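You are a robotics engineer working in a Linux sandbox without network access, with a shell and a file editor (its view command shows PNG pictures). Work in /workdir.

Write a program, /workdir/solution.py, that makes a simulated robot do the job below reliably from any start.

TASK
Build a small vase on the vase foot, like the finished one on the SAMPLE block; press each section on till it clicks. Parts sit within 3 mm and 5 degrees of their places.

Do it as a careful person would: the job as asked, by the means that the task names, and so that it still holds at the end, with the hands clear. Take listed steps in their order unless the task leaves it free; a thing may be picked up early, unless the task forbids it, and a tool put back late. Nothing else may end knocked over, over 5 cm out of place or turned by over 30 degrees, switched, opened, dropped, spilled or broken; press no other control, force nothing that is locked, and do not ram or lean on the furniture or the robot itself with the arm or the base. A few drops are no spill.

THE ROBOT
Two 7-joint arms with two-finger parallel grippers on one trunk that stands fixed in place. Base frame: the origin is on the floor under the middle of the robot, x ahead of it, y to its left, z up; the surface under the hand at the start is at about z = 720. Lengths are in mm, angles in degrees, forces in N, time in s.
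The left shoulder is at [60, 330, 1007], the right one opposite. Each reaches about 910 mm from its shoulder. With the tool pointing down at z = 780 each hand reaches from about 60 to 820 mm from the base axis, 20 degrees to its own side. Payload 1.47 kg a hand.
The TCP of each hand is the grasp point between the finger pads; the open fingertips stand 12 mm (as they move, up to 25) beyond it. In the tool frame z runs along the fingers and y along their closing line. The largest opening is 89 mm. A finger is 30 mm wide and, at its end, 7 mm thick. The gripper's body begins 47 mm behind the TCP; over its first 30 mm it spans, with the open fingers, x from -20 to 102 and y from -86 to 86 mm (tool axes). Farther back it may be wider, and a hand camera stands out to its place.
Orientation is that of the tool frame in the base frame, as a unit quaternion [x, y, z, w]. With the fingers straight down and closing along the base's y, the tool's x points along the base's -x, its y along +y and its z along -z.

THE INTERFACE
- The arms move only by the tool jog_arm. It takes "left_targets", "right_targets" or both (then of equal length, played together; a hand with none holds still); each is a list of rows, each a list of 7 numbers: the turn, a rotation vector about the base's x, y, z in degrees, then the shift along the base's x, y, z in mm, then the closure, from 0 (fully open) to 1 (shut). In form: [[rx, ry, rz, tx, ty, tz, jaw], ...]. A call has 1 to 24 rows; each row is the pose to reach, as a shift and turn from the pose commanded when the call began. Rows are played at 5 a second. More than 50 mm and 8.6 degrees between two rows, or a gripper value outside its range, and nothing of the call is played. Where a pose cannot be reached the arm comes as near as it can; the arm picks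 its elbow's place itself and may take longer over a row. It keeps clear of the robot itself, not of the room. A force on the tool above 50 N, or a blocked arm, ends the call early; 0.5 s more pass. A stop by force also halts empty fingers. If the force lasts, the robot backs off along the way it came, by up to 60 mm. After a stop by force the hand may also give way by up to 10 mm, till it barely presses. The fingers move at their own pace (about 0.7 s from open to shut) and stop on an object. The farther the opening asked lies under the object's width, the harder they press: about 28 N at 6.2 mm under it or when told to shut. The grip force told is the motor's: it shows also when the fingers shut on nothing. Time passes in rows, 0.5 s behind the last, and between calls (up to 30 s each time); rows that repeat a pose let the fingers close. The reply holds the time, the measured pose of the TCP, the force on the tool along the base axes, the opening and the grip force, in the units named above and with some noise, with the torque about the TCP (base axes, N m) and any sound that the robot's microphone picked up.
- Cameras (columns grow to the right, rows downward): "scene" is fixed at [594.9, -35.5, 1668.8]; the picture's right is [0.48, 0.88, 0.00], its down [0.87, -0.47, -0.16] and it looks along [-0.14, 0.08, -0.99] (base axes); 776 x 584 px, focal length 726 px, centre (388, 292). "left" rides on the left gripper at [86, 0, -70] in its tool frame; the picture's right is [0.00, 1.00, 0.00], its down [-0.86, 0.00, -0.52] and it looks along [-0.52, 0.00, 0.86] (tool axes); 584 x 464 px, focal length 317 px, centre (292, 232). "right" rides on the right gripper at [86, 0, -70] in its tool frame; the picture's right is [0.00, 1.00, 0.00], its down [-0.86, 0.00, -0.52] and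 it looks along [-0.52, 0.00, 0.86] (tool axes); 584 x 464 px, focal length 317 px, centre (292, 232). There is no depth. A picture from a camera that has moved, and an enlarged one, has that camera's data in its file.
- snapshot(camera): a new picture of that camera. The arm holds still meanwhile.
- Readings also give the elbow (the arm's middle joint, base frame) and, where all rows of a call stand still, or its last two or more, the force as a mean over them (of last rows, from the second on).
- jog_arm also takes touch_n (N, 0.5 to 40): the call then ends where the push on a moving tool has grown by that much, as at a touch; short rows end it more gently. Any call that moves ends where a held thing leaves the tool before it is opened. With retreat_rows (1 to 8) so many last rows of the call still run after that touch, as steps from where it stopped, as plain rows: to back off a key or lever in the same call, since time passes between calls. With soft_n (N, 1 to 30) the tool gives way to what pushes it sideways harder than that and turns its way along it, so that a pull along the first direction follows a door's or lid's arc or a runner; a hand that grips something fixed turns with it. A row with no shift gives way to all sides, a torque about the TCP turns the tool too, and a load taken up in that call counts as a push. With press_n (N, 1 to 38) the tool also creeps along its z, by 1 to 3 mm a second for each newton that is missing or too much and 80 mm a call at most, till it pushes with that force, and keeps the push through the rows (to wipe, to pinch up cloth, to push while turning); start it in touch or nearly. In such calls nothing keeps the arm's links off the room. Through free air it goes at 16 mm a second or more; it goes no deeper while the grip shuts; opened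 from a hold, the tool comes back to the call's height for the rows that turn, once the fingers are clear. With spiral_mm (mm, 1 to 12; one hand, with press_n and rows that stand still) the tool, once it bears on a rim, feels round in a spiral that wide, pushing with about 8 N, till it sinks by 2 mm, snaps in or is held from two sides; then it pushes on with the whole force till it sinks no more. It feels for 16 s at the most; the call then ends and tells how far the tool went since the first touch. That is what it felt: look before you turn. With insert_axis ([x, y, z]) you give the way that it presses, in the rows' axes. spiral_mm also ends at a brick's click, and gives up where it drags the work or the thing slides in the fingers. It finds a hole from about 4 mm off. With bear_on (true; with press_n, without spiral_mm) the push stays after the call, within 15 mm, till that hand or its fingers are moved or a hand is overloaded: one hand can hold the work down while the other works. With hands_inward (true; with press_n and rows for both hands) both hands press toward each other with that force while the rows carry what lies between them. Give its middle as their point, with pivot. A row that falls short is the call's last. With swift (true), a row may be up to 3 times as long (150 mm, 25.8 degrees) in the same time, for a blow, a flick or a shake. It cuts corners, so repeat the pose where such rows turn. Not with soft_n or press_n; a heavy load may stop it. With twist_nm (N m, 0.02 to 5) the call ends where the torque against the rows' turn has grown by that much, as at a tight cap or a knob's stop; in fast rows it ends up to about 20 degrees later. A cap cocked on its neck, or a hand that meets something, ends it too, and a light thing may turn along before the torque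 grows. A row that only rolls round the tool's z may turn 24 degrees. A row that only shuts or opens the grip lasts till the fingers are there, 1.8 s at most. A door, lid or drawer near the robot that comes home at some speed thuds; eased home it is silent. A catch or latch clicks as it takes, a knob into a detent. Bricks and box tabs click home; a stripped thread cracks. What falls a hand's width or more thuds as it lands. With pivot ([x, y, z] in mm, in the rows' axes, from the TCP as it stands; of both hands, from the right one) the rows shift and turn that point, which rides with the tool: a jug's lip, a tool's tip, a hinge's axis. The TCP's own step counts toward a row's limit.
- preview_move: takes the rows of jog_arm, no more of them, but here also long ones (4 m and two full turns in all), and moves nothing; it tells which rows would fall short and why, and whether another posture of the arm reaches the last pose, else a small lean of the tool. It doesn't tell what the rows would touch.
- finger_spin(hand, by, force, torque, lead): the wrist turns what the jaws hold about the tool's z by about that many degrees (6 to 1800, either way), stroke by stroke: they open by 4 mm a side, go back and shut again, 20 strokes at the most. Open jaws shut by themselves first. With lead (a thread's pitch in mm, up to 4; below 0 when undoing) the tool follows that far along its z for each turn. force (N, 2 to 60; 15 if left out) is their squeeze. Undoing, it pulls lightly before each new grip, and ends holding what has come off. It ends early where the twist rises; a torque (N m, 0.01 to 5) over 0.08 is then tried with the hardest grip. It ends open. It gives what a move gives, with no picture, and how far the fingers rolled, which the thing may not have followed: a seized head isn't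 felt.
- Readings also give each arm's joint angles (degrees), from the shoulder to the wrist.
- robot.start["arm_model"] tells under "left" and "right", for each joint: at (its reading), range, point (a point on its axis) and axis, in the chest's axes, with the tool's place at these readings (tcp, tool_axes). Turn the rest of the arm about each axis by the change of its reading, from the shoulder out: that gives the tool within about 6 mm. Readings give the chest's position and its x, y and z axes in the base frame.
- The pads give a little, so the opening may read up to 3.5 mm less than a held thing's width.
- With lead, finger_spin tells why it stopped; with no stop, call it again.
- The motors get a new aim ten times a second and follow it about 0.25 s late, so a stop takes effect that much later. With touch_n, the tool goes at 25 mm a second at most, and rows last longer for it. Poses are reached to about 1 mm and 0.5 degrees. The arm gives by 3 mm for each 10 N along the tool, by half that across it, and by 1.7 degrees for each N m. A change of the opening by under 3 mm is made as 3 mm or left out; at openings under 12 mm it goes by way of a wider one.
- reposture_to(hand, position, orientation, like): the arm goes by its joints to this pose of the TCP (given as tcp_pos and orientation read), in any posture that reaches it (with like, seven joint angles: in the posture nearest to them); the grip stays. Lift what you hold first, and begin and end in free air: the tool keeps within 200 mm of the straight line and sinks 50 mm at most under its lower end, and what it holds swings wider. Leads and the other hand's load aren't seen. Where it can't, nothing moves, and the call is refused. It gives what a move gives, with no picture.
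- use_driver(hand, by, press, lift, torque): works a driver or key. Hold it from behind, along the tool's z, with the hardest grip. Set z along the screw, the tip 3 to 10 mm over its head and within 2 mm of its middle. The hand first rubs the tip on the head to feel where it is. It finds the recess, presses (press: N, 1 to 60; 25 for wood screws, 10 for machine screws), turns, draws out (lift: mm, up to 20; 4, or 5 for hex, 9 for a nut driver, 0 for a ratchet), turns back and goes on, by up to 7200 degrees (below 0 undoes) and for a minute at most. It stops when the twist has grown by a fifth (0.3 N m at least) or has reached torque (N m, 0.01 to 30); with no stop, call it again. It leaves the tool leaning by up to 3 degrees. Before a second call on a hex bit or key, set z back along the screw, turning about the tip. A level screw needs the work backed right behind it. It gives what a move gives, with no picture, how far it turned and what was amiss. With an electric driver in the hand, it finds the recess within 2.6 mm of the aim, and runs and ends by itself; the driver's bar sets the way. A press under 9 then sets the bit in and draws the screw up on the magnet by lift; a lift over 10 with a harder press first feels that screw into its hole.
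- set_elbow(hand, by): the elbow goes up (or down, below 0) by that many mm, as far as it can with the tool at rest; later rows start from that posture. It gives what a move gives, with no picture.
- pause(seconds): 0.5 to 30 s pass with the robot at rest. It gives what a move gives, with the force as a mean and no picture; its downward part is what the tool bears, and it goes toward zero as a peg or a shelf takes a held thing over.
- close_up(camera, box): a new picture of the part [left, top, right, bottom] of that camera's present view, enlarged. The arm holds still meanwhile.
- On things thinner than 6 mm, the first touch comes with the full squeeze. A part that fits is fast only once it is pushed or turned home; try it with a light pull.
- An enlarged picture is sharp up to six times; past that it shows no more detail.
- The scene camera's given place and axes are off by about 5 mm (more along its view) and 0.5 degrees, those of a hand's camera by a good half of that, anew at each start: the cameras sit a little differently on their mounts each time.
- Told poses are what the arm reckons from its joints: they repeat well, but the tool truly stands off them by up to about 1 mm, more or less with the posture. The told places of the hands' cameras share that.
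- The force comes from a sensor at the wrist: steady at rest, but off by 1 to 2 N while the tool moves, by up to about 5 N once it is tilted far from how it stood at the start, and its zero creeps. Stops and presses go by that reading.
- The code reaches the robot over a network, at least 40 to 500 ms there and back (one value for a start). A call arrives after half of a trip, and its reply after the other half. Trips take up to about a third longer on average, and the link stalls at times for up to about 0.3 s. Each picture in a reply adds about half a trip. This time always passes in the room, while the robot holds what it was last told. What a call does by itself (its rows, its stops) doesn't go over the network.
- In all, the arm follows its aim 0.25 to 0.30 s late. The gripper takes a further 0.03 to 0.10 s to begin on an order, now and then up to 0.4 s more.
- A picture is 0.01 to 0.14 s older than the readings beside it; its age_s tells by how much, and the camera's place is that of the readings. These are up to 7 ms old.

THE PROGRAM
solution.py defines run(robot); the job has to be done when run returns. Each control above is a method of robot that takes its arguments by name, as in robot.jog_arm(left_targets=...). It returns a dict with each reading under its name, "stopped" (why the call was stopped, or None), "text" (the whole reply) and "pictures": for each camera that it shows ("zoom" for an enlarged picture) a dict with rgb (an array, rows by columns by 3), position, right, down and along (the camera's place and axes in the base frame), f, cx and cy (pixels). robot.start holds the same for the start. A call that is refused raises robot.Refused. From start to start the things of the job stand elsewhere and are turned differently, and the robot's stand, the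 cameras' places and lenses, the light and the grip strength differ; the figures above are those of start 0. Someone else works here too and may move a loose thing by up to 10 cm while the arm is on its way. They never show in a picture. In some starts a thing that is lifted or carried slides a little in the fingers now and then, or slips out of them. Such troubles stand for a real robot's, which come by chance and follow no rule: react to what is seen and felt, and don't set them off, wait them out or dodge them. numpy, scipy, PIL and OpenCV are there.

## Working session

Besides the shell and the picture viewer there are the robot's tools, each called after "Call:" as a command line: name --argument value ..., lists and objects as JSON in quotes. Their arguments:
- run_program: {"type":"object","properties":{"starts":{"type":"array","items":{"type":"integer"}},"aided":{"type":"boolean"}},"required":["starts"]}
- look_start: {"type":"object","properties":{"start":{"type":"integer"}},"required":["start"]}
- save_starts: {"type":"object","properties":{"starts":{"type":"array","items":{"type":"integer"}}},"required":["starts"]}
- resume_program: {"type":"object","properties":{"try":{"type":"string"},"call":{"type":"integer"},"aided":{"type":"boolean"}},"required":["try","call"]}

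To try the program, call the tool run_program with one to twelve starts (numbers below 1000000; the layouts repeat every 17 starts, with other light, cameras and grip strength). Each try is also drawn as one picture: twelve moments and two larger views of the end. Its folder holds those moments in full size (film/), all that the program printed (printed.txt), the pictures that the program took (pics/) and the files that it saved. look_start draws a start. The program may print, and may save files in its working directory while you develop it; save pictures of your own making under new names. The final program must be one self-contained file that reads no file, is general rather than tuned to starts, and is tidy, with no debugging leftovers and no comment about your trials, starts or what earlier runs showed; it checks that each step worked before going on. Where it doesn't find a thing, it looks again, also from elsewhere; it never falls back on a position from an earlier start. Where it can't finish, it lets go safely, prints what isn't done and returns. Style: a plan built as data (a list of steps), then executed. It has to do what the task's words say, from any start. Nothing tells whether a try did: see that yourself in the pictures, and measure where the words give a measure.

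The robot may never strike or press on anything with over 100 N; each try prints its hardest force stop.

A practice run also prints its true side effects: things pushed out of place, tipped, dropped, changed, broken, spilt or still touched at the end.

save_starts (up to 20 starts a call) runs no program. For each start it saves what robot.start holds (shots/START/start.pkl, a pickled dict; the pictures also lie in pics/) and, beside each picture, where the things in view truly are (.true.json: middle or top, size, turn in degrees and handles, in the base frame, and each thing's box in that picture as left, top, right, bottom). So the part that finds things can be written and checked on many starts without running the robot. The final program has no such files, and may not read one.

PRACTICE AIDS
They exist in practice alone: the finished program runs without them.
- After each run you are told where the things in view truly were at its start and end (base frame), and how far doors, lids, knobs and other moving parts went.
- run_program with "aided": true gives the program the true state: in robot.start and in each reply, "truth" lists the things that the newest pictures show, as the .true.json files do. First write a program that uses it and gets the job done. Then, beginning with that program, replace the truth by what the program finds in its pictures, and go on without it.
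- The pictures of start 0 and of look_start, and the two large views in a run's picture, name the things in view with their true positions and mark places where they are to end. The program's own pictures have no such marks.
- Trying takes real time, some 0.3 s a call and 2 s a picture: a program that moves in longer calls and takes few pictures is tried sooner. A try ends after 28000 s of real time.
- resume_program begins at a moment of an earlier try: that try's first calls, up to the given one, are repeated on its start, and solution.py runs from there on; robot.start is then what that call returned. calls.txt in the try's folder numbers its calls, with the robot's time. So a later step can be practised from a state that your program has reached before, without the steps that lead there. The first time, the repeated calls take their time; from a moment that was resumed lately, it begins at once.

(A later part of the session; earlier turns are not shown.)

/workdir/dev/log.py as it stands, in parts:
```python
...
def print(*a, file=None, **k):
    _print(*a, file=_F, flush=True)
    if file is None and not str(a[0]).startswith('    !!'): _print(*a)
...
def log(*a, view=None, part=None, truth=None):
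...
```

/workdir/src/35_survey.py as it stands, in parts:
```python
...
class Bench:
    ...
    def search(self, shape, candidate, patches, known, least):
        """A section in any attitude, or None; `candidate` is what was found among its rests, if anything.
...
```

Call:
run_program --starts '[78,81,82,83,84,85,86,87,88,89,90,91]' --aided true

```text
start 78: the program ran to its end; ended at 592 s after 297 calls; force stops 0; side effects: bud collar on the floor; picture: runs/027_start78/film.png
truly, at the start (base frame, mm): vase foot middle [528.0, -54.0, 737.0], turned -5.0 degrees; lower belly cup middle [344.0, -84.0, 736.0], turned -12.0 degrees; belly ring middle [782.0, 123.0, 736.0], turned -133.0 degrees; shoulder ring middle [651.0, 13.0, 736.0], turned -109.0 degrees; neck cone middle [697.0, 157.0, 740.0], turned -43.0 degrees; neck collar middle [463.0, -240.0, 733.0], turned -81.0 degrees; neck bead middle [495.0, 35.0, 733.0], turned -89.0 degrees; throat tube middle [459.0, -106.0, 730.0], turned 91.0 degrees; fluted mouth middle [580.0, 163.0, 734.0], turned -9.0 degrees; small sample vase middle [714.0, -49.0, 857.0], turned -135.0 degrees; sample block middle [714.0, -49.0, 734.0], turned -135.0 degrees; hammer middle [693.0, -240.0, 736.0], turned -127.0 degrees; marker pen middle [792.0, -325.0, 729.0], turned -120.0 degrees; spanner middle [863.0, -14.0, 725.0], turned -130.0 degrees; ring punch middle [936.0, -144.0, 790.0], turned -135.0 degrees; punch block middle [976.0, -99.0, 746.0], turned -135.0 degrees
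truly, at the end (base frame, mm): vase foot middle [529.0, -55.0, 737.0], turned -5.0 degrees; lower belly cup middle [529.0, -55.0, 762.0], turned 10.0 degrees; belly ring middle [529.0, -55.0, 785.0], turned -115.0 degrees; shoulder ring middle [529.0, -55.0, 809.0], turned -153.0 degrees; neck cone middle [529.0, -55.0, 837.0], turned -67.0 degrees; neck collar middle [256.0, -471.0, 10.0], turned 24.0 degrees; neck bead middle [491.0, 39.0, 733.0], turned -91.0 degrees; throat tube middle [459.0, -106.0, 730.0], turned 91.0 degrees; fluted mouth middle [580.0, 163.0, 734.0], turned -9.0 degrees
put on the lower belly cup: the left hand stopped short: INJECTED slip
put on the belly ring: the left hand stopped short: INJECTED slip
put on the shoulder ring: the left hand stopped short: INJECTED slip
put on the neck collar: the left hand stopped short: INJECTED slip
Not done: on the floor

start 81: the program ran to its end; ended at 835 s after 467 calls; force stops 0; side effects: none; picture: runs/027_start81/film.png
truly, at the start (base frame, mm): vase foot middle [591.0, -148.0, 737.0], turned 120.0 degrees; lower belly cup middle [511.0, -209.0, 736.0], turned -37.0 degrees; belly ring middle [722.0, 108.0, 736.0], turned -9.0 degrees; shoulder ring middle [327.0, -197.0, 736.0], turned -108.0 degrees; neck cone middle [520.0, 61.0, 740.0], turned 169.0 degrees; neck collar middle [452.0, -12.0, 733.0], turned 2.0 degrees; neck bead middle [523.0, -60.0, 733.0], turned -55.0 degrees; throat tube middle [411.0, -91.0, 730.0], turned 134.0 degrees; fluted mouth middle [596.0, 159.0, 734.0], turned -151.0 degrees; small sample vase middle [679.0, -85.0, 857.0], turned -135.0 degrees; hammer middle [658.0, -276.0, 736.0], turned -127.0 degrees; sample block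 middle [679.0, -85.0, 734.0], turned -135.0 degrees
truly, at the end (base frame, mm): vase foot middle [593.0, -147.0, 737.0], turned 120.0 degrees; lower belly cup middle [593.0, -147.0, 762.0], turned -62.0 degrees; belly ring middle [593.0, -147.0, 785.0], turned 16.0 degrees; shoulder ring middle [593.0, -147.0, 809.0], turned 174.0 degrees; neck cone middle [593.0, -147.0, 837.0], turned 118.0 degrees; neck collar middle [593.0, -147.0, 863.0], turned -50.0 degrees; neck bead middle [593.0, -147.0, 880.0], turned -129.0 degrees; throat tube middle [593.0, -147.0, 901.0], turned -146.0 degrees; fluted mouth middle [593.0, -147.0, 922.0], turned -180.0 degrees
put on the belly ring: the left hand stopped short: out of reach
put on the belly ring: the left hand stopped short: out of reach
put on the belly ring: the right hand stopped short: INJECTED slip
put on the shoulder ring: the right hand stopped short: INJECTED slip
put on the throat tube: the left hand stopped short: INJECTED slip
put on the fluted mouth: the right hand stopped short: INJECTED slip
The vase is built; every section clicked.

start 82: the program ran to its end; ended at 801 s after 385 calls; force stops 0; side effects: none; picture: runs/027_start82/film.png
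truly, at the start (base frame, mm): vase foot middle [608.0, 76.0, 737.0], turned 40.0 degrees; lower belly cup middle [483.0, 63.0, 736.0], turned -162.0 degrees; belly ring middle [736.0, 88.0, 736.0], turned -179.0 degrees; shoulder ring middle [550.0, -80.0, 736.0], turned 127.0 degrees; neck cone middle [563.0, 16.0, 740.0], turned 50.0 degrees; neck collar middle [420.0, -33.0, 733.0], turned 114.0 degrees; neck bead middle [617.0, 246.0, 733.0], turned 82.0 degrees; throat tube middle [414.0, -156.0, 730.0], turned -148.0 degrees; fluted mouth middle [671.0, 173.0, 734.0], turned 82.0 degrees; small sample vase middle [714.0, -49.0, 857.0], turned -135.0 degrees; sample block middle [714.0, -49.0, 734.0], turned -135.0 degrees; hammer middle [693.0, -240.0, 736.0], turned -127.0 degrees; spanner middle [863.0, -14.0, 725.0], turned -130.0 degrees
truly, at the end (base frame, mm): vase foot middle [610.0, 75.0, 737.0], turned 38.0 degrees; lower belly cup middle [610.0, 75.0, 761.0], turned -158.0 degrees; belly ring middle [610.0, 75.0, 785.0], turned 145.0 degrees; shoulder ring middle [610.0, 75.0, 809.0], turned 141.0 degrees; neck cone middle [610.0, 75.0, 837.0], turned 146.0 degrees; neck collar middle [610.0, 75.0, 862.0], turned 135.0 degrees; neck bead middle [610.0, 75.0, 880.0], turned -9.0 degrees; throat tube middle [610.0, 75.0, 900.0], turned 50.0 degrees; fluted mouth middle [610.0, 75.0, 922.0], turned 41.0 degrees
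put on the neck bead: the left hand stopped short: INJECTED slip
put on the neck bead: the vase is not where it seemed to be
put on the neck bead: the vase is not where it seemed to be
put on the neck bead: the vase is not where it seemed to be
The vase is built; every section clicked.

start 83: the program ran to its end; ended at 907 s after 490 calls; force stops 0; side effects: none; picture: runs/027_start83/film.png
truly, at the start (base frame, mm): vase foot middle [585.0, -121.0, 737.0], turned -72.0 degrees; lower belly cup middle [384.0, -123.0, 736.0], turned 110.0 degrees; belly ring middle [820.0, 42.0, 736.0], turned -89.0 degrees; shoulder ring middle [544.0, -275.0, 736.0], turned -20.0 degrees; neck cone middle [650.0, 18.0, 740.0], turned -127.0 degrees; neck collar middle [481.0, -154.0, 733.0], turned -139.0 degrees; neck bead middle [687.0, 167.0, 733.0], turned -72.0 degrees; throat tube middle [564.0, -45.0, 730.0], turned 94.0 degrees; fluted mouth middle [540.0, 59.0, 734.0], turned -54.0 degrees; small sample vase middle [750.0, -85.0, 857.0], turned -135.0 degrees
truly, at the end (base frame, mm): vase foot middle [586.0, -121.0, 737.0], turned -70.0 degrees; lower belly cup middle [586.0, -121.0, 762.0], turned -171.0 degrees; belly ring middle [586.0, -121.0, 785.0], turned -132.0 degrees; shoulder ring middle [586.0, -121.0, 809.0], turned 29.0 degrees; neck cone middle [586.0, -121.0, 837.0], turned -137.0 degrees; neck collar middle [586.0, -121.0, 863.0], turned 177.0 degrees; neck bead middle [586.0, -121.0, 880.0], turned -34.0 degrees; throat tube middle [586.0, -121.0, 901.0], turned -174.0 degrees; fluted mouth middle [586.0, -121.0, 922.0], turned -159.0 degrees
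put on the lower belly cup: the left hand stopped short: INJECTED slip
put on the shoulder ring: the right hand stopped short: INJECTED slip
put on the shoulder ring: the shoulder ring is not where it seemed to be
put on the neck bead: the left hand stopped short: INJECTED slip
put on the fluted mouth: the right hand stopped short: INJECTED slip
The vase is built; every section clicked.

start 84: the program ran to its end; ended at 980 s after 501 calls; force stops 0; side effects: none; picture: runs/027_start84/film.png
truly, at the start (base frame, mm): vase foot middle [688.0, -162.0, 737.0], turned 80.0 degrees; lower belly cup middle [598.0, -8.0, 736.0], turned 16.0 degrees; belly ring middle [629.0, 140.0, 736.0], turned -88.0 degrees; shoulder ring middle [564.0, -98.0, 736.0], turned 65.0 degrees; neck cone middle [515.0, -20.0, 740.0], turned -85.0 degrees; neck collar middle [451.0, -134.0, 733.0], turned -166.0 degrees; neck bead middle [476.0, 91.0, 733.0], turned 156.0 degrees; throat tube middle [541.0, 65.0, 730.0], turned -107.0 degrees; fluted mouth middle [398.0, -30.0, 734.0], turned 36.0 degrees; small sample vase middle [690.0, 20.0, 857.0], turned -90.0 degrees; sample block middle [690.0, 20.0, 734.0], turned -90.0 degrees; spanner middle [770.0, 150.0, 725.0], turned -85.0 degrees
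truly, at the end (base frame, mm): vase foot middle [689.0, -162.0, 737.0], turned 80.0 degrees; lower belly cup middle [689.0, -162.0, 762.0], turned 61.0 degrees; belly ring middle [689.0, -162.0, 785.0], turned -58.0 degrees; shoulder ring middle [689.0, -162.0, 809.0], turned 58.0 degrees; neck cone middle [689.0, -162.0, 837.0], turned 161.0 degrees; neck collar middle [688.0, -162.0, 863.0], turned -179.0 degrees; neck bead middle [688.0, -162.0, 880.0], turned 172.0 degrees; throat tube middle [688.0, -162.0, 901.0], turned -104.0 degrees; fluted mouth middle [688.0, -162.0, 922.0], turned 15.0 degrees
put on the belly ring: the right hand stopped short: INJECTED slip
put on the neck cone: the right hand stopped short: INJECTED slip
put on the neck bead: the right hand stopped short: INJECTED slip
put on the fluted mouth: the right hand stopped short: INJECTED slip
The vase is built; every section clicked.

start 85: the program ran to its end; ended at 832 s after 405 calls; force stops 0; side effects: none; picture: runs/027_start85/film.png
truly, at the start (base frame, mm): vase foot middle [553.0, -65.0, 737.0], turned -129.0 degrees; lower belly cup middle [339.0, -127.0, 736.0], turned 4.0 degrees; belly ring middle [644.0, 28.0, 736.0], turned -171.0 degrees; shoulder ring middle [443.0, -190.0, 736.0], turned -16.0 degrees; neck cone middle [759.0, 55.0, 740.0], turned 25.0 degrees; neck collar middle [546.0, -196.0, 733.0], turned -120.0 degrees; neck bead middle [567.0, 176.0, 733.0], turned -70.0 degrees; throat tube middle [532.0, 6.0, 730.0], turned 103.0 degrees; fluted mouth middle [531.0, 85.0, 734.0], turned 49.0 degrees; small sample vase middle [679.0, -85.0, 857.0], turned -135.0 degrees; hammer middle [658.0, -276.0, 736.0], turned -127.0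 degrees; sample block middle [679.0, -85.0, 734.0], turned -135.0 degrees
truly, at the end (base frame, mm): vase foot middle [554.0, -65.0, 737.0], turned -127.0 degrees; lower belly cup middle [554.0, -65.0, 762.0], turned 10.0 degrees; belly ring middle [554.0, -65.0, 785.0], turned 165.0 degrees; shoulder ring middle [554.0, -65.0, 809.0], turned -15.0 degrees; neck cone middle [554.0, -65.0, 837.0], turned -22.0 degrees; neck collar middle [554.0, -65.0, 863.0], turned -122.0 degrees; neck bead middle [554.0, -65.0, 880.0], turned 38.0 degrees; throat tube middle [554.0, -65.0, 901.0], turned 103.0 degrees; fluted mouth middle [554.0, -65.0, 922.0], turned 38.0 degrees
put on the neck collar: the left hand stopped short: INJECTED slip
put on the neck bead: the left hand stopped short: INJECTED slip
The vase is built; every section clicked.

start 86: the program ran to its end; ended at 862 s after 466 calls; force stops 0; side effects: none; picture: runs/027_start86/film.png
truly, at the start (base frame, mm): vase foot middle [412.0, 36.0, 737.0], turned -112.0 degrees; lower belly cup middle [290.0, 116.0, 736.0], turned -180.0 degrees; belly ring middle [366.0, 360.0, 736.0], turned 153.0 degrees; shoulder ring middle [297.0, 193.0, 736.0], turned -99.0 degrees; neck cone middle [252.0, 425.0, 740.0], turned -164.0 degrees; neck collar middle [449.0, 238.0, 733.0], turned -135.0 degrees; neck bead middle [366.0, 490.0, 733.0], turned -58.0 degrees; throat tube middle [243.0, 44.0, 730.0], turned -143.0 degrees; fluted mouth middle [439.0, 563.0, 734.0], turned -18.0 degrees; hammer middle [610.0, 170.0, 736.0], turned -82.0 degrees; small sample vase middle [490.0, 320.0, 857.0], turned -90.0 degrees; sample block middle [490.0, 320.0, 734.0], turned -90.0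 degrees; marker pen middle [740.0, 180.0, 729.0], turned -75.0 degrees; spanner middle [570.0, 450.0, 725.0], turned -85.0 degrees; dot punch middle [714.0, 530.0, 789.0], turned -90.0 degrees; ring punch middle [714.0, 410.0, 790.0], turned -90.0 degrees
truly, at the end (base frame, mm): vase foot middle [413.0, 37.0, 737.0], turned -111.0 degrees; lower belly cup middle [413.0, 37.0, 762.0], turned 164.0 degrees; belly ring middle [413.0, 37.0, 785.0], turned 138.0 degrees; shoulder ring middle [413.0, 37.0, 809.0], turned -61.0 degrees; neck cone middle [413.0, 37.0, 837.0], turned 16.0 degrees; neck collar middle [413.0, 37.0, 863.0], turned 154.0 degrees; neck bead middle [413.0, 37.0, 880.0], turned -125.0 degrees; throat tube middle [413.0, 37.0, 901.0], turned -43.0 degrees; fluted mouth middle [413.0, 37.0, 922.0], turned -89.0 degrees
put on the belly ring: the right hand stopped short: INJECTED slip
put on the shoulder ring: the right hand stopped short: stopped in row 10 (right hand): the held thing left the tool; the commanded pose is now the measured one
put on the neck cone: the right hand stopped short: out of reach
put on the neck cone: the left hand stopped short: stopped in row 15 (left hand): the held thing left the tool; the commanded pose is now the measured one
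The vase is built; every section clicked.

start 87: the program ran to its end; ended at 1118 s after 531 calls; force stops 0; side effects: none; picture: runs/027_start87/film.png
truly, at the start (base frame, mm): vase foot middle [485.0, -61.0, 737.0], turned 30.0 degrees; lower belly cup middle [583.0, -160.0, 736.0], turned 98.0 degrees; belly ring middle [613.0, 96.0, 736.0], turned -83.0 degrees; shoulder ring middle [440.0, -169.0, 736.0], turned 152.0 degrees; neck cone middle [667.0, -53.0, 740.0], turned -171.0 degrees; neck collar middle [570.0, -280.0, 733.0], turned -34.0 degrees; neck bead middle [732.0, 97.0, 733.0], turned -103.0 degrees; throat tube middle [577.0, -24.0, 730.0], turned 88.0 degrees; fluted mouth middle [699.0, 44.0, 734.0], turned -132.0 degrees; small sample vase middle [750.0, -85.0, 857.0], turned -135.0 degrees; hammer middle [728.0, -276.0, 736.0], turned -127.0 degrees
truly, at the end (base frame, mm): vase foot middle [485.0, -61.0, 737.0], turned 30.0 degrees; lower belly cup middle [485.0, -61.0, 762.0], turned 107.0 degrees; belly ring middle [485.0, -61.0, 785.0], turned -149.0 degrees; shoulder ring middle [485.0, -61.0, 809.0], turned 166.0 degrees; neck cone middle [485.0, -61.0, 837.0], turned -148.0 degrees; neck collar middle [485.0, -61.0, 863.0], turned -9.0 degrees; neck bead middle [485.0, -61.0, 880.0], turned 33.0 degrees; throat tube middle [485.0, -61.0, 901.0], turned -33.0 degrees; fluted mouth middle [485.0, -61.0, 922.0], turned -150.0 degrees
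put on the neck cone: the right hand stopped short: INJECTED slip
put on the neck cone: the vase is not where it seemed to be
put on the neck bead: the left hand stopped short: stopped in row 5 (left hand): the held thing left the tool; the commanded pose is now the measured one
put on the throat tube: the left hand stopped short: INJECTED slip
put on the throat tube: the right hand stopped short: stopped in row 5 (right hand): the held thing left the tool; the commanded pose is now the measured one
The vase is built; every section clicked.

start 88: the program ran to its end; ended at 821 s after 434 calls; force stops 0; side effects: none; picture: runs/027_start88/film.png
truly, at the start (base frame, mm): vase foot middle [335.0, 202.0, 737.0], turned 174.0 degrees; lower belly cup middle [343.0, 101.0, 736.0], turned -47.0 degrees; belly ring middle [324.0, 584.0, 736.0], turned 140.0 degrees; shoulder ring middle [434.0, 189.0, 736.0], turned 170.0 degrees; neck cone middle [314.0, 297.0, 740.0], turned -105.0 degrees; neck collar middle [393.0, 416.0, 733.0], turned -98.0 degrees; neck bead middle [344.0, 505.0, 733.0], turned -21.0 degrees; throat tube middle [420.0, 272.0, 730.0], turned 46.0 degrees; fluted mouth middle [301.0, 387.0, 734.0], turned -40.0 degrees; small sample vase middle [490.0, 370.0, 857.0], turned -90.0 degrees; hammer middle [610.0, 220.0, 736.0], turned -82.0 degrees; sample block middle [490.0, 370.0, 734.0], turned -90.0 degrees; spanner middle [570.0, 500.0, 725.0], turned -85.0 degrees; ring punch middle [714.0, 460.0, 790.0], turned -90.0 degrees; dot punch middle [714.0, 580.0, 789.0], turned -90.0 degrees; punch block middle [710.0, 520.0, 746.0], turned -90.0 degrees
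truly, at the end (base frame, mm): vase foot middle [336.0, 203.0, 737.0], turned 175.0 degrees; belly ring middle [336.0, 203.0, 785.0], turned -40.0 degrees; shoulder ring middle [336.0, 202.0, 809.0], turned -164.0 degrees; neck cone middle [336.0, 202.0, 837.0], turned -109.0 degrees; neck collar middle [336.0, 202.0, 862.0], turned -40.0 degrees; neck bead middle [336.0, 202.0, 880.0], turned -74.0 degrees; throat tube middle [135.0, -88.0, 56.0], turned -28.0 degrees; fluted mouth middle [300.0, 387.0, 734.0], turned -40.0 degrees
put on the lower belly cup: the right hand stopped short: stopped in row 5 (right hand): the held thing left the tool; the commanded pose is now the measured one
put on the belly ring: the left hand stopped short: INJECTED slip
put on the belly ring: the right hand stopped short: stopped in row 5 (right hand): the held thing left the tool; the commanded pose is now the measured one
put on the neck collar: the left hand stopped short: INJECTED slip
put on the neck collar: the left hand stopped short: stopped in row 7 (left hand): the held thing left the tool; the commanded pose is now the measured one
put on the throat tube: the left hand stopped short: INJECTED slip
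Not done: on the floor

start 89: the program ran to its end; ended at 609 s after 295 calls; force stops 0; side effects: bud bead on the floor; picture: runs/027_start89/film.png
truly, at the start (base frame, mm): vase foot middle [757.0, -33.0, 737.0], turned 9.0 degrees; lower belly cup middle [492.0, -58.0, 736.0], turned -94.0 degrees; belly ring middle [678.0, 86.0, 736.0], turned -113.0 degrees; shoulder ring middle [482.0, -200.0, 736.0], turned 47.0 degrees; neck cone middle [561.0, 9.0, 740.0], turned 38.0 degrees; neck collar middle [467.0, -333.0, 733.0], turned -33.0 degrees; neck bead middle [638.0, -74.0, 733.0], turned -166.0 degrees; throat tube middle [542.0, -144.0, 730.0], turned 96.0 degrees; fluted mouth middle [586.0, -193.0, 734.0], turned -58.0 degrees; small sample vase middle [714.0, -191.0, 857.0], turned -135.0 degrees; sample block middle [714.0, -191.0, 734.0], turned -135.0 degrees; hammer middle [693.0, -382.0, 736.0], turned -127.0 degrees; spanner middle [863.0, -155.0, 725.0], turned -130.0 degrees; marker pen middle [792.0, -467.0, 729.0], turned -120.0 degrees; ring punch middle [936.0, -285.0, 790.0], turned -135.0 degrees
truly, at the end (base frame, mm): vase foot middle [759.0, -33.0, 737.0], turned 9.0 degrees; lower belly cup middle [759.0, -33.0, 762.0], turned -26.0 degrees; belly ring middle [759.0, -33.0, 785.0], turned -37.0 degrees; shoulder ring middle [759.0, -33.0, 809.0], turned 128.0 degrees; neck cone middle [759.0, -33.0, 837.0], turned -18.0 degrees; neck collar middle [759.0, -33.0, 863.0], turned 64.0 degrees; neck bead middle [205.0, -117.0, 13.0], turned 134.0 degrees; throat tube middle [542.0, -144.0, 730.0], turned 96.0 degrees; fluted mouth middle [586.0, -193.0, 734.0], turned -58.0 degrees
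put on the belly ring: the right hand stopped short: INJECTED slip
put on the neck bead: the right hand stopped short: INJECTED slip
Not done: on the floor

start 90: the program ran to its end; ended at 766 s after 440 calls; force stops 0; side effects: none; picture: runs/027_start90/film.png
truly, at the start (base frame, mm): vase foot middle [524.0, -66.0, 737.0], turned -9.0 degrees; lower belly cup middle [429.0, -19.0, 736.0], turned 154.0 degrees; belly ring middle [591.0, 114.0, 736.0], turned -34.0 degrees; shoulder ring middle [452.0, -182.0, 736.0], turned 52.0 degrees; neck cone middle [716.0, 323.0, 740.0], turned 52.0 degrees; neck collar middle [598.0, 29.0, 733.0], turned 58.0 degrees; neck bead middle [484.0, 189.0, 733.0], turned -151.0 degrees; throat tube middle [404.0, -93.0, 730.0], turned -158.0 degrees; fluted mouth middle [501.0, 67.0, 734.0], turned 109.0 degrees; small sample vase middle [679.0, -14.0, 857.0], turned -135.0 degrees; hammer middle [658.0, -205.0, 736.0], turned -127.0 degrees; sample block middle [679.0, -14.0, 734.0], turned -135.0 degrees; marker pen middle [757.0, -290.0, 729.0], turned -120.0 degrees
truly, at the end (base frame, mm): vase foot middle [525.0, -65.0, 737.0], turned -9.0 degrees; lower belly cup middle [525.0, -65.0, 761.0], turned 143.0 degrees; belly ring middle [525.0, -65.0, 785.0], turned -105.0 degrees; shoulder ring middle [525.0, -65.0, 809.0], turned 61.0 degrees; neck cone middle [525.0, -65.0, 837.0], turned 12.0 degrees; neck collar middle [525.0, -65.0, 862.0], turned -123.0 degrees; neck bead middle [525.0, -65.0, 880.0], turned -169.0 degrees; throat tube middle [525.0, -65.0, 900.0], turned 92.0 degrees; fluted mouth middle [525.0, -65.0, 922.0], turned 172.0 degrees
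put on the neck collar: the left hand stopped short: INJECTED slip
put on the throat tube: the left hand stopped short: INJECTED slip
put on the throat tube: the right hand stopped short: stopped in row 14 (right hand): the held thing left the tool; the commanded pose is now the measured one
put on the fluted mouth: the right hand stopped short: INJECTED slip
The vase is built; every section clicked.

start 91: the program ran to its end; ended at 850 s after 437 calls; force stops 0; side effects: none; picture: runs/027_start91/film.png
truly, at the start (base frame, mm): vase foot middle [353.0, -83.0, 737.0], turned 153.0 degrees; lower belly cup middle [465.0, -168.0, 736.0], turned 175.0 degrees; belly ring middle [645.0, 16.0, 736.0], turned -139.0 degrees; shoulder ring middle [515.0, -247.0, 736.0], turned -31.0 degrees; neck cone middle [724.0, 96.0, 740.0], turned 9.0 degrees; neck collar middle [430.0, -279.0, 733.0], turned -180.0 degrees; neck bead middle [589.0, -146.0, 733.0], turned -64.0 degrees; throat tube middle [374.0, -207.0, 730.0], turned -157.0 degrees; fluted mouth middle [742.0, -39.0, 734.0], turned 73.0 degrees; small sample vase middle [679.0, -155.0, 857.0], turned -135.0 degrees; sample block middle [679.0, -155.0, 734.0], turned -135.0 degrees; hammer middle [658.0, -346.0, 736.0], turned -127.0 degrees
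truly, at the end (base frame, mm): vase foot middle [329.0, -181.0, 737.0], turned 155.0 degrees; lower belly cup middle [329.0, -181.0, 762.0], turned -179.0 degrees; belly ring middle [329.0, -181.0, 785.0], turned -168.0 degrees; shoulder ring middle [329.0, -181.0, 809.0], turned -70.0 degrees; neck cone middle [329.0, -181.0, 837.0], turned -21.0 degrees; neck collar middle [329.0, -181.0, 863.0], turned -40.0 degrees; neck bead middle [329.0, -181.0, 880.0], turned -100.0 degrees; throat tube middle [329.0, -181.0, 901.0], turned 163.0 degrees; fluted mouth middle [329.0, -181.0, 922.0], turned 24.0 degrees
put on the lower belly cup: the vase is not where it seemed to be
put on the neck cone: the left hand stopped short: INJECTED slip
put on the neck collar: the left hand stopped short: INJECTED slip
put on the throat tube: the left hand stopped short: INJECTED slip
The vase is built; every section clicked.
```

```bash
cd /workdir && cat > v/st4.py <<'E'
import glob,re,numpy as np,collections
R=[]
for f in sorted(glob.glob('runs/02[2-9]_*/log.txt')+glob.glob('runs/03*/log.txt')):
    L=open(f).read().split('\n')
    for i,l in enumerate(L):
        m=re.search(r'INJECT (.*) \[([^\]]*)\]',l)
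        if m:
            p=np.array(m.group(2).split(),float)
            for k in L[i:i+30]:
                c=re.search(r'CHECK '+m.group(1)+r' true \[([^\]]*)\] (\d+)',k)
                if c:
                    t=np.array(c.group(1).split(','),float); R.append((p[2]-720,np.linalg.norm(t[:2]-p[:2]),t[2]<600,m.group(1),f[5:16],p.round(),int(c.group(2)))); break
R.sort(key=lambda r:r[0])
for lo,hi in((0,45),(45,55),(55,65),(65,90),(90,130),(130,300)):
    r=[x for x in R if lo<=x[0]<hi]
    if r: print(lo,hi,len(r),'floor',sum(x[2] for x in r),'dist',np.percentile([x[1] for x in r if not x[2]],[25,50,75,90,100]).round(),'upright',sum(x[6]<5 for x in r))
for x in R:
    if x[2]: print(x)
E
python3 v/st4.py; f(){ grep -v "   found" $1 | sed -E 's/ +/ /g; s/; the commanded.*//; s/survey.*\}/survey/' | cut -c1-200; }; echo "## 81"; f runs/027_start81/log.txt | grep -B7 -A3 "out of reach"; echo "## 86"; f runs/027_start86/log.txt | grep -B7 -A3 "out of reach"; echo "## 82";  f runs/027_start82/log.txt | grep -B8 "vase is not where"; echo "## 87";  f runs/027_start87/log.txt | grep -B8 "vase is not where"; echo "## 83";  f runs/027_start83/log.txt | grep -B8 -A5 "is not where"
```

```text
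0 45 1 floor 0 dist [1. 1. 1. 1. 1.] upright 1
45 55 19 floor 0 dist [ 38.  52.  65.  92. 124.] upright 11
55 65 25 floor 1 dist [ 26.  37.  63.  88. 114.] upright 10
65 90 33 floor 1 dist [ 28.  41.  70. 113. 181.] upright 18
90 130 17 floor 1 dist [ 31.  48.  87. 103. 148.] upright 7
130 300 14 floor 5 dist [ 9. 19. 29. 45. 61.] upright 5
(np.float64(58.89999999999998), np.float64(338.7678532564741), np.True_, 'neck collar', '027_start78', array([ 437., -184.,  779.]), 97)
(np.float64(76.87), np.float64(330.7542478941125), np.True_, 'belly ring', '026_start74', array([342., -33., 797.]), 180)
(np.float64(120.73000000000002), np.float64(476.17425906909324), np.True_, 'neck bead', '027_start89', array([678., -62., 841.]), 0)
(np.float64(142.01), np.float64(677.4446549349991), np.True_, 'neck collar', '025_start69', array([364.,  12., 862.]), 97)
(np.float64(145.42999999999995), np.float64(348.03189695773574), np.True_, 'neck collar', '025_start60', array([ 523., -116.,  865.]), 97)
(np.float64(170.01), np.float64(1065.5330647145588), np.True_, 'fluted mouth', '025_start65', array([560., 115., 890.]), 180)
(np.float64(171.67999999999995), np.float64(946.8476163037006), np.True_, 'fluted mouth', '025_start66', array([ 531., -144.,  892.]), 63)
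(np.float64(177.11), np.float64(469.6137550157576), np.True_, 'throat tube', '027_start88', array([435., 273., 897.]), 87)
## 81
[108s c77] survey [ 591.31 -146.88 720. ]
[108s c77] choose 2.84 ('left', ([723.09, 111.03, 770.39, -18.27, 12. ])) 0.34 None
[127s c81] sight shoulder ring [ 326.14 -200.81 722.04] [ 0.77 -1.62 2.04] 0.49 [] cover 0.79 #15
[132s c83] sight shoulder ring [ 323.77 -196.21 722.22] [-1.97 3.84 2.22] 0.56 [] cover 0.69 #16
[134s c85] sight shoulder ring [ 323.97 -196.28 722.09] [-1.78 3.76 2.09] 0.53 [] cover 0.86 #17
[137s c87] sight shoulder ring [ 324.47 -198.05 722.53] [-1.28 1.99 2.53] 0.55 [] cover 0.68 #18
[140s c89] sight shoulder ring [ 325.68 -199.06 722.71] [-0.07 0.99 2.71] 0.55 [] cover 0.68 #19
put on the belly ring: the left hand stopped short: out of reach
[144s c90] ===== put on the belly ring 1
[152s c94] stack 1.24
[152s c101] survey [ 591.31 -146.87 720. ]
[152s c101] choose 3.84 ('left', ([723.09, 111.03, 770.39, -18.27, 12. ])) 1.34 None
[170s c105] sight shoulder ring [ 325.94 -200.92 722.23] [ 0.57 -1.74 2.23] 0.49 [] cover 0.78 #20
[174s c107] sight shoulder ring [ 323.66 -196.28 722.12] [-1.85 3.8 2.12] 0.56 [] cover 0.69 #21
[176s c109] sight shoulder ring [ 323.89 -196.36 721.95] [-1.61 3.72 1.95] 0.53 [] cover 0.86 #22
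[180s c111] sight shoulder ring [ 324.37 -198.04 722.17] [-1.14 2.04 2.17] 0.55 [] cover 0.68 #23
[183s c113] sight shoulder ring [ 325.7 -198.94 722.56] [0.2 1.14 2.56] 0.55 [] cover 0.68 #24
put on the belly ring: the left hand stopped short: out of reach
[186s c114] ===== put on the belly ring 2
[194s c118] stack 1.24
[194s c125] survey [ 591.31 -146.87 720. ]
## 86
[358s c195] press [ 1. 0. -1.9] [-2.8 -3.8 18.2] snap 28.9
[359s c196] eased [ 0.6 -0.3 -2. ] [0.4 0.3 0.9]
[363s c198] ===== put on the neck cone 0
[370s c202] stack 1.26
[370s c209] survey [412.27 35.98 720. ]
[370s c209] choose 5.54 ('right', ([251.7 , 427.99, 782.39, 105.76, 20. ])) 3.04 None
[387s c212] sight neck cone [251.58 425.19 719.55] [-0.5 -1.44 -0.45] 0.58 [] cover 0.55 #31
put on the neck cone: the right hand stopped short: out of reach
[389s c213] ===== put on the neck cone 1
[401s c218] stack 1.25
[401s c225] survey [412.27 35.98 720. ]
## 82
[387s c231] survey [608.92 75.53 720. ]
[387s c231] choose 9.43 ('right', ([545.68, 93.6 , 767.6 , -19.38, 44. ])) 6.93 None
[429s c235] sight neck collar [607.67 78.01 724.18] [-1.25 2.48 4.18] 0.35 [] cover 0.81 #41
[433s c237] sight neck collar [604.85 76.37 721.61] [-1.63 -3.26 1.61] 0.35 [] cover 0.65 #42
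[436s c239] sight neck collar [605.19 73.25 722.91] [-1.29 -6.38 2.91] 0.26 [] cover 0.74 #43
[439s c241] sight neck collar [607.18 71.63 722.15] [ 0.7 -8. 2.15] 0.34 [] cover 0.59 #44
[443s c243] sight neck collar [610.69 73.3 723.94] [ 4.21 -6.34 3.94] 0.31 [] cover 0.84 #45
[449s c245] sight neck collar [603.35 76.41 720.56] [-3.13 -3.23 0.56] 0.24 [] cover 0.78 #46
put on the neck bead: the vase is not where it seemed to be
--
[459s c253] survey [608.93 75.54 720. ]
[459s c253] choose 10.43 ('right', ([545.68, 93.6 , 767.6 , -19.38, 44. ])) 7.93 None
[498s c256] sight neck collar [607.88 77.89 724.46] [-1.04 2.35 4.46] 0.34 [] cover 0.81 #47
[502s c258] sight neck collar [604.7 77.04 721.82] [-1.93 -2.57 1.82] 0.32 [] cover 0.65 #48
[505s c260] sight neck collar [605.32 73.33 723.65] [-1.3 -6.28 3.65] 0.29 [] cover 0.74 #49
[508s c262] sight neck collar [607.52 71.94 722.18] [ 0.89 -7.67 2.18] 0.31 [] cover 0.6 #50
[512s c264] sight neck collar [610.69 73.33 724.95] [ 4.07 -6.29 4.95] 0.32 [] cover 0.84 #51
[518s c266] sight neck collar [603.96 76.43 720.65] [-2.66 -3.19 0.65] 0.23 [] cover 0.78 #52
put on the neck bead: the vase is not where it seemed to be
--
[525s c270] stack 0.93
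[525s c273] search neck bead [((0.6), ([556., 95., 733.]), 0), ((0.22), ([674., 164., 760.]), 79), ((0.52), ([556., 95., 733.]), 0), ((0.21), ([ 425., -141., 755.]), 76)]
[525s c273] CHECK neck bead true [552.0, 92.0, 733.0] 0 seen (([552., 92., 733.]), 0)
[525s c273] survey [608.92 75.54 720. ]
[525s c273] choose 13.43 ('right', ([545.68, 93.6 , 767.6 , -19.38, 44. ])) 10.93 None
[562s c277] sight neck collar [607.85 77.99 724.66] [-1.07 2.45 4.66] 0.34 [] cover 0.81 #53
[566s c279] sight neck collar [604.85 76.74 721.9 ] [-1.67 -3.07 1.9 ] 0.31 [] cover 0.65 #54
[569s c281] sight neck collar [605.01 73.49 722.72] [-1.52 -6.32 2.72] 0.25 [] cover 0.75 #55
put on the neck bead: the vase is not where it seemed to be
## 87
[466s c239] load [-0.06 -0.08 0.14] [ 0. 0. -0.] 0.54 [(0.54)] 14.0 #49 TRUE [479.0, -67.0, 857.0] 1
[466s c240] sight shoulder ring [479.28 -64.5 719.71] [ 0.03 3.59 -0.29] 0.28 [] cover 0.74 #50
[466s c240] both [478.43 -65.2 825.96] [-0.77 2.76 1.13] [0.01 0. 1. ] 0.06 0.29 edges 59.6 TRUE [485.0, -61.0, 809.0] 0
[469s c241] over [ 0.47 -0.03 -0.12] [ 0.7 0. -0.7] [ 78.6 70.8 -13.8 65.4 -68.6 112.1 132.5]
[472s c242] entered 0.82 [ 0.47 -0.13 -3.42] [0. 0. 1.1] True None
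[474s c243] entered 0.87 [ 0.57 -0.43 -3.42] [0.4 0. 1.5] True None
[477s c246] load [ 0.08 -0.03 -0. ] [ 0. 0. -0.] 0.52 [(0.52)] 14.0 #51 TRUE [469.0, -78.0, 897.0] 0
[477s c247] sight shoulder ring [476.84 -57.15 720.29] [-2.41 10.94 0.29] 0.01 [] cover 0.82 #52
put on the neck cone: the vase is not where it seemed to be
## 83
[331s c193] recover 0.0 [ 536.7 -209.1 847.6] [ 536.44 -209.09 797.42]
[340s c199] stack 1.21
[340s c206] search shoulder ring [((0.65), ([ 518., -243., 736.]), 0), ((0.57), ([ 518., -243., 736.]), 0)]
[340s c206] CHECK shoulder ring true [529.0, -246.0, 736.0] 0 seen (([ 529., -246., 736.]), 0)
[340s c206] survey [ 585.45 -120.92 720. ]
[340s c206] choose 1.64 ('right', ([ 528.82, -245.5 , 769.39, 10.22, 0. ])) -0.86 None
[370s c208] sight shoulder ring [ 529.04 -245.64 719.71] [ 0.22 -0.14 -0.29] 0.54 [] cover 0.74 #33
[373s c210] sight shoulder ring [ 530.63 -246.48 719.91] [ 1.51 -0.86 -0.09] 0.01 [] cover 0.0 #34
put on the shoulder ring: the shoulder ring is not where it seemed to be
[373s c210] ===== put on the shoulder ring 2
[377s c213] stack 1.21
[377s c220] search shoulder ring [((0.64), ([ 428., -237., 736.]), 0), ((0.56), ([ 428., -237., 736.]), 0)]
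[377s c220] CHECK shoulder ring true [439.0, -240.0, 736.0] 0 seen (([ 439., -240., 736.]), 0)
[377s c220] survey [ 585.53 -120.93 720. ]
```

```bash
cd /workdir && ls && wc -l src/*.py && cat dev/mk.sh && cat dev/log.py
```

```text
data
dev
pics
runs
shots
solution.py
src
start0
v
    65 src/10_head.py
   226 src/20_shapes.py
   243 src/25_motion.py
   301 src/30_vision.py
   309 src/35_survey.py
   152 src/50_arm.py
   285 src/60_grips.py
   510 src/70_skills.py
  2091 total
cd /workdir && cat src/*.py dev/log.py > solution.py && python3 -c "import ast;ast.parse(open('solution.py').read())" && wc -l solution.py

# ---- development only ----
import pickle as _pk
from PIL import Image as _Im
np.set_printoptions(precision=2, suppress=True, linewidth=170)
_F = open('log.txt', 'w'); _print = print
def print(*a, file=None, **k):
    _print(*a, file=_F, flush=True)
    if file is None and not str(a[0]).startswith('    !!'): _print(*a)
_n = [0]; _R = [None]; _T = {}; _time = [0]
def _overlay(view, part, size=464):
    im = view.rgb.astype(np.uint8).copy()
    uv = view.project(view.edges_of(part, 1.0)[0])
    for u in uv: cv2.circle(im, tuple(int(x) for x in np.round(u * 16)), 14, (255, 0, 0), -1, cv2.LINE_AA, 4)
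    return im
def log(*a, view=None, part=None, truth=None):
    a = [round(float(x), 2) if isinstance(x, (float, np.floating)) else x for x in a]
    if view is not None:
        _n[0] += 1; _Im.fromarray(_overlay(view, part)).save(f'fit{_n[0]:03d}.jpg', quality=88); a.append(f'#{_n[0]}')
        if a[0] == 'load':
            v = copy(view); v.fields = {}; v.rgb = view.rgb.astype(np.uint8)
            _pk.dump(dict(rgb=v.rgb, f=v.f, centre=v.centre, eye=v.eye, axes=v.axes, fingers=vars(v.screens[0]), name=part.shape.name, base=part.base, axis=part.axis, truth=_T.get(part.shape.name)), open(f'load{_n[0]:03d}.pkl', 'wb'))
    if truth and truth in _T: a += ['TRUE', _T[truth]['centre'], _T[truth]['tilt']]
    print(f'[{_time[0]:.0f}s c{_R[0].n}]', *[str(x).replace('array', '').replace('np.float64', '') for x in a], flush=True, file=_F)
class _Spy:
    def __init__(s, r): s.r = r; s.n = 0; s.start = r.start; s.Refused = r.Refused
    def __getattr__(s, k):
        f = getattr(s.r, k)
        def g(**kw):
            s.n += 1; rep = f(**kw); _time[0] = rep.get('time_s', _time[0])
            for t in rep.get('truth') or []: _T[t['name']] = t
            if rep.get('heard') or (rep.get('stopped') and 'as much as was asked' not in rep['stopped']): print(f'    !! c{s.n}', k, rep.get('heard'), rep.get('stopped'))
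            return rep
        return g
_run = run
def run(robot):
    _R[0] = r = _Spy(robot)
    _run(r)
```

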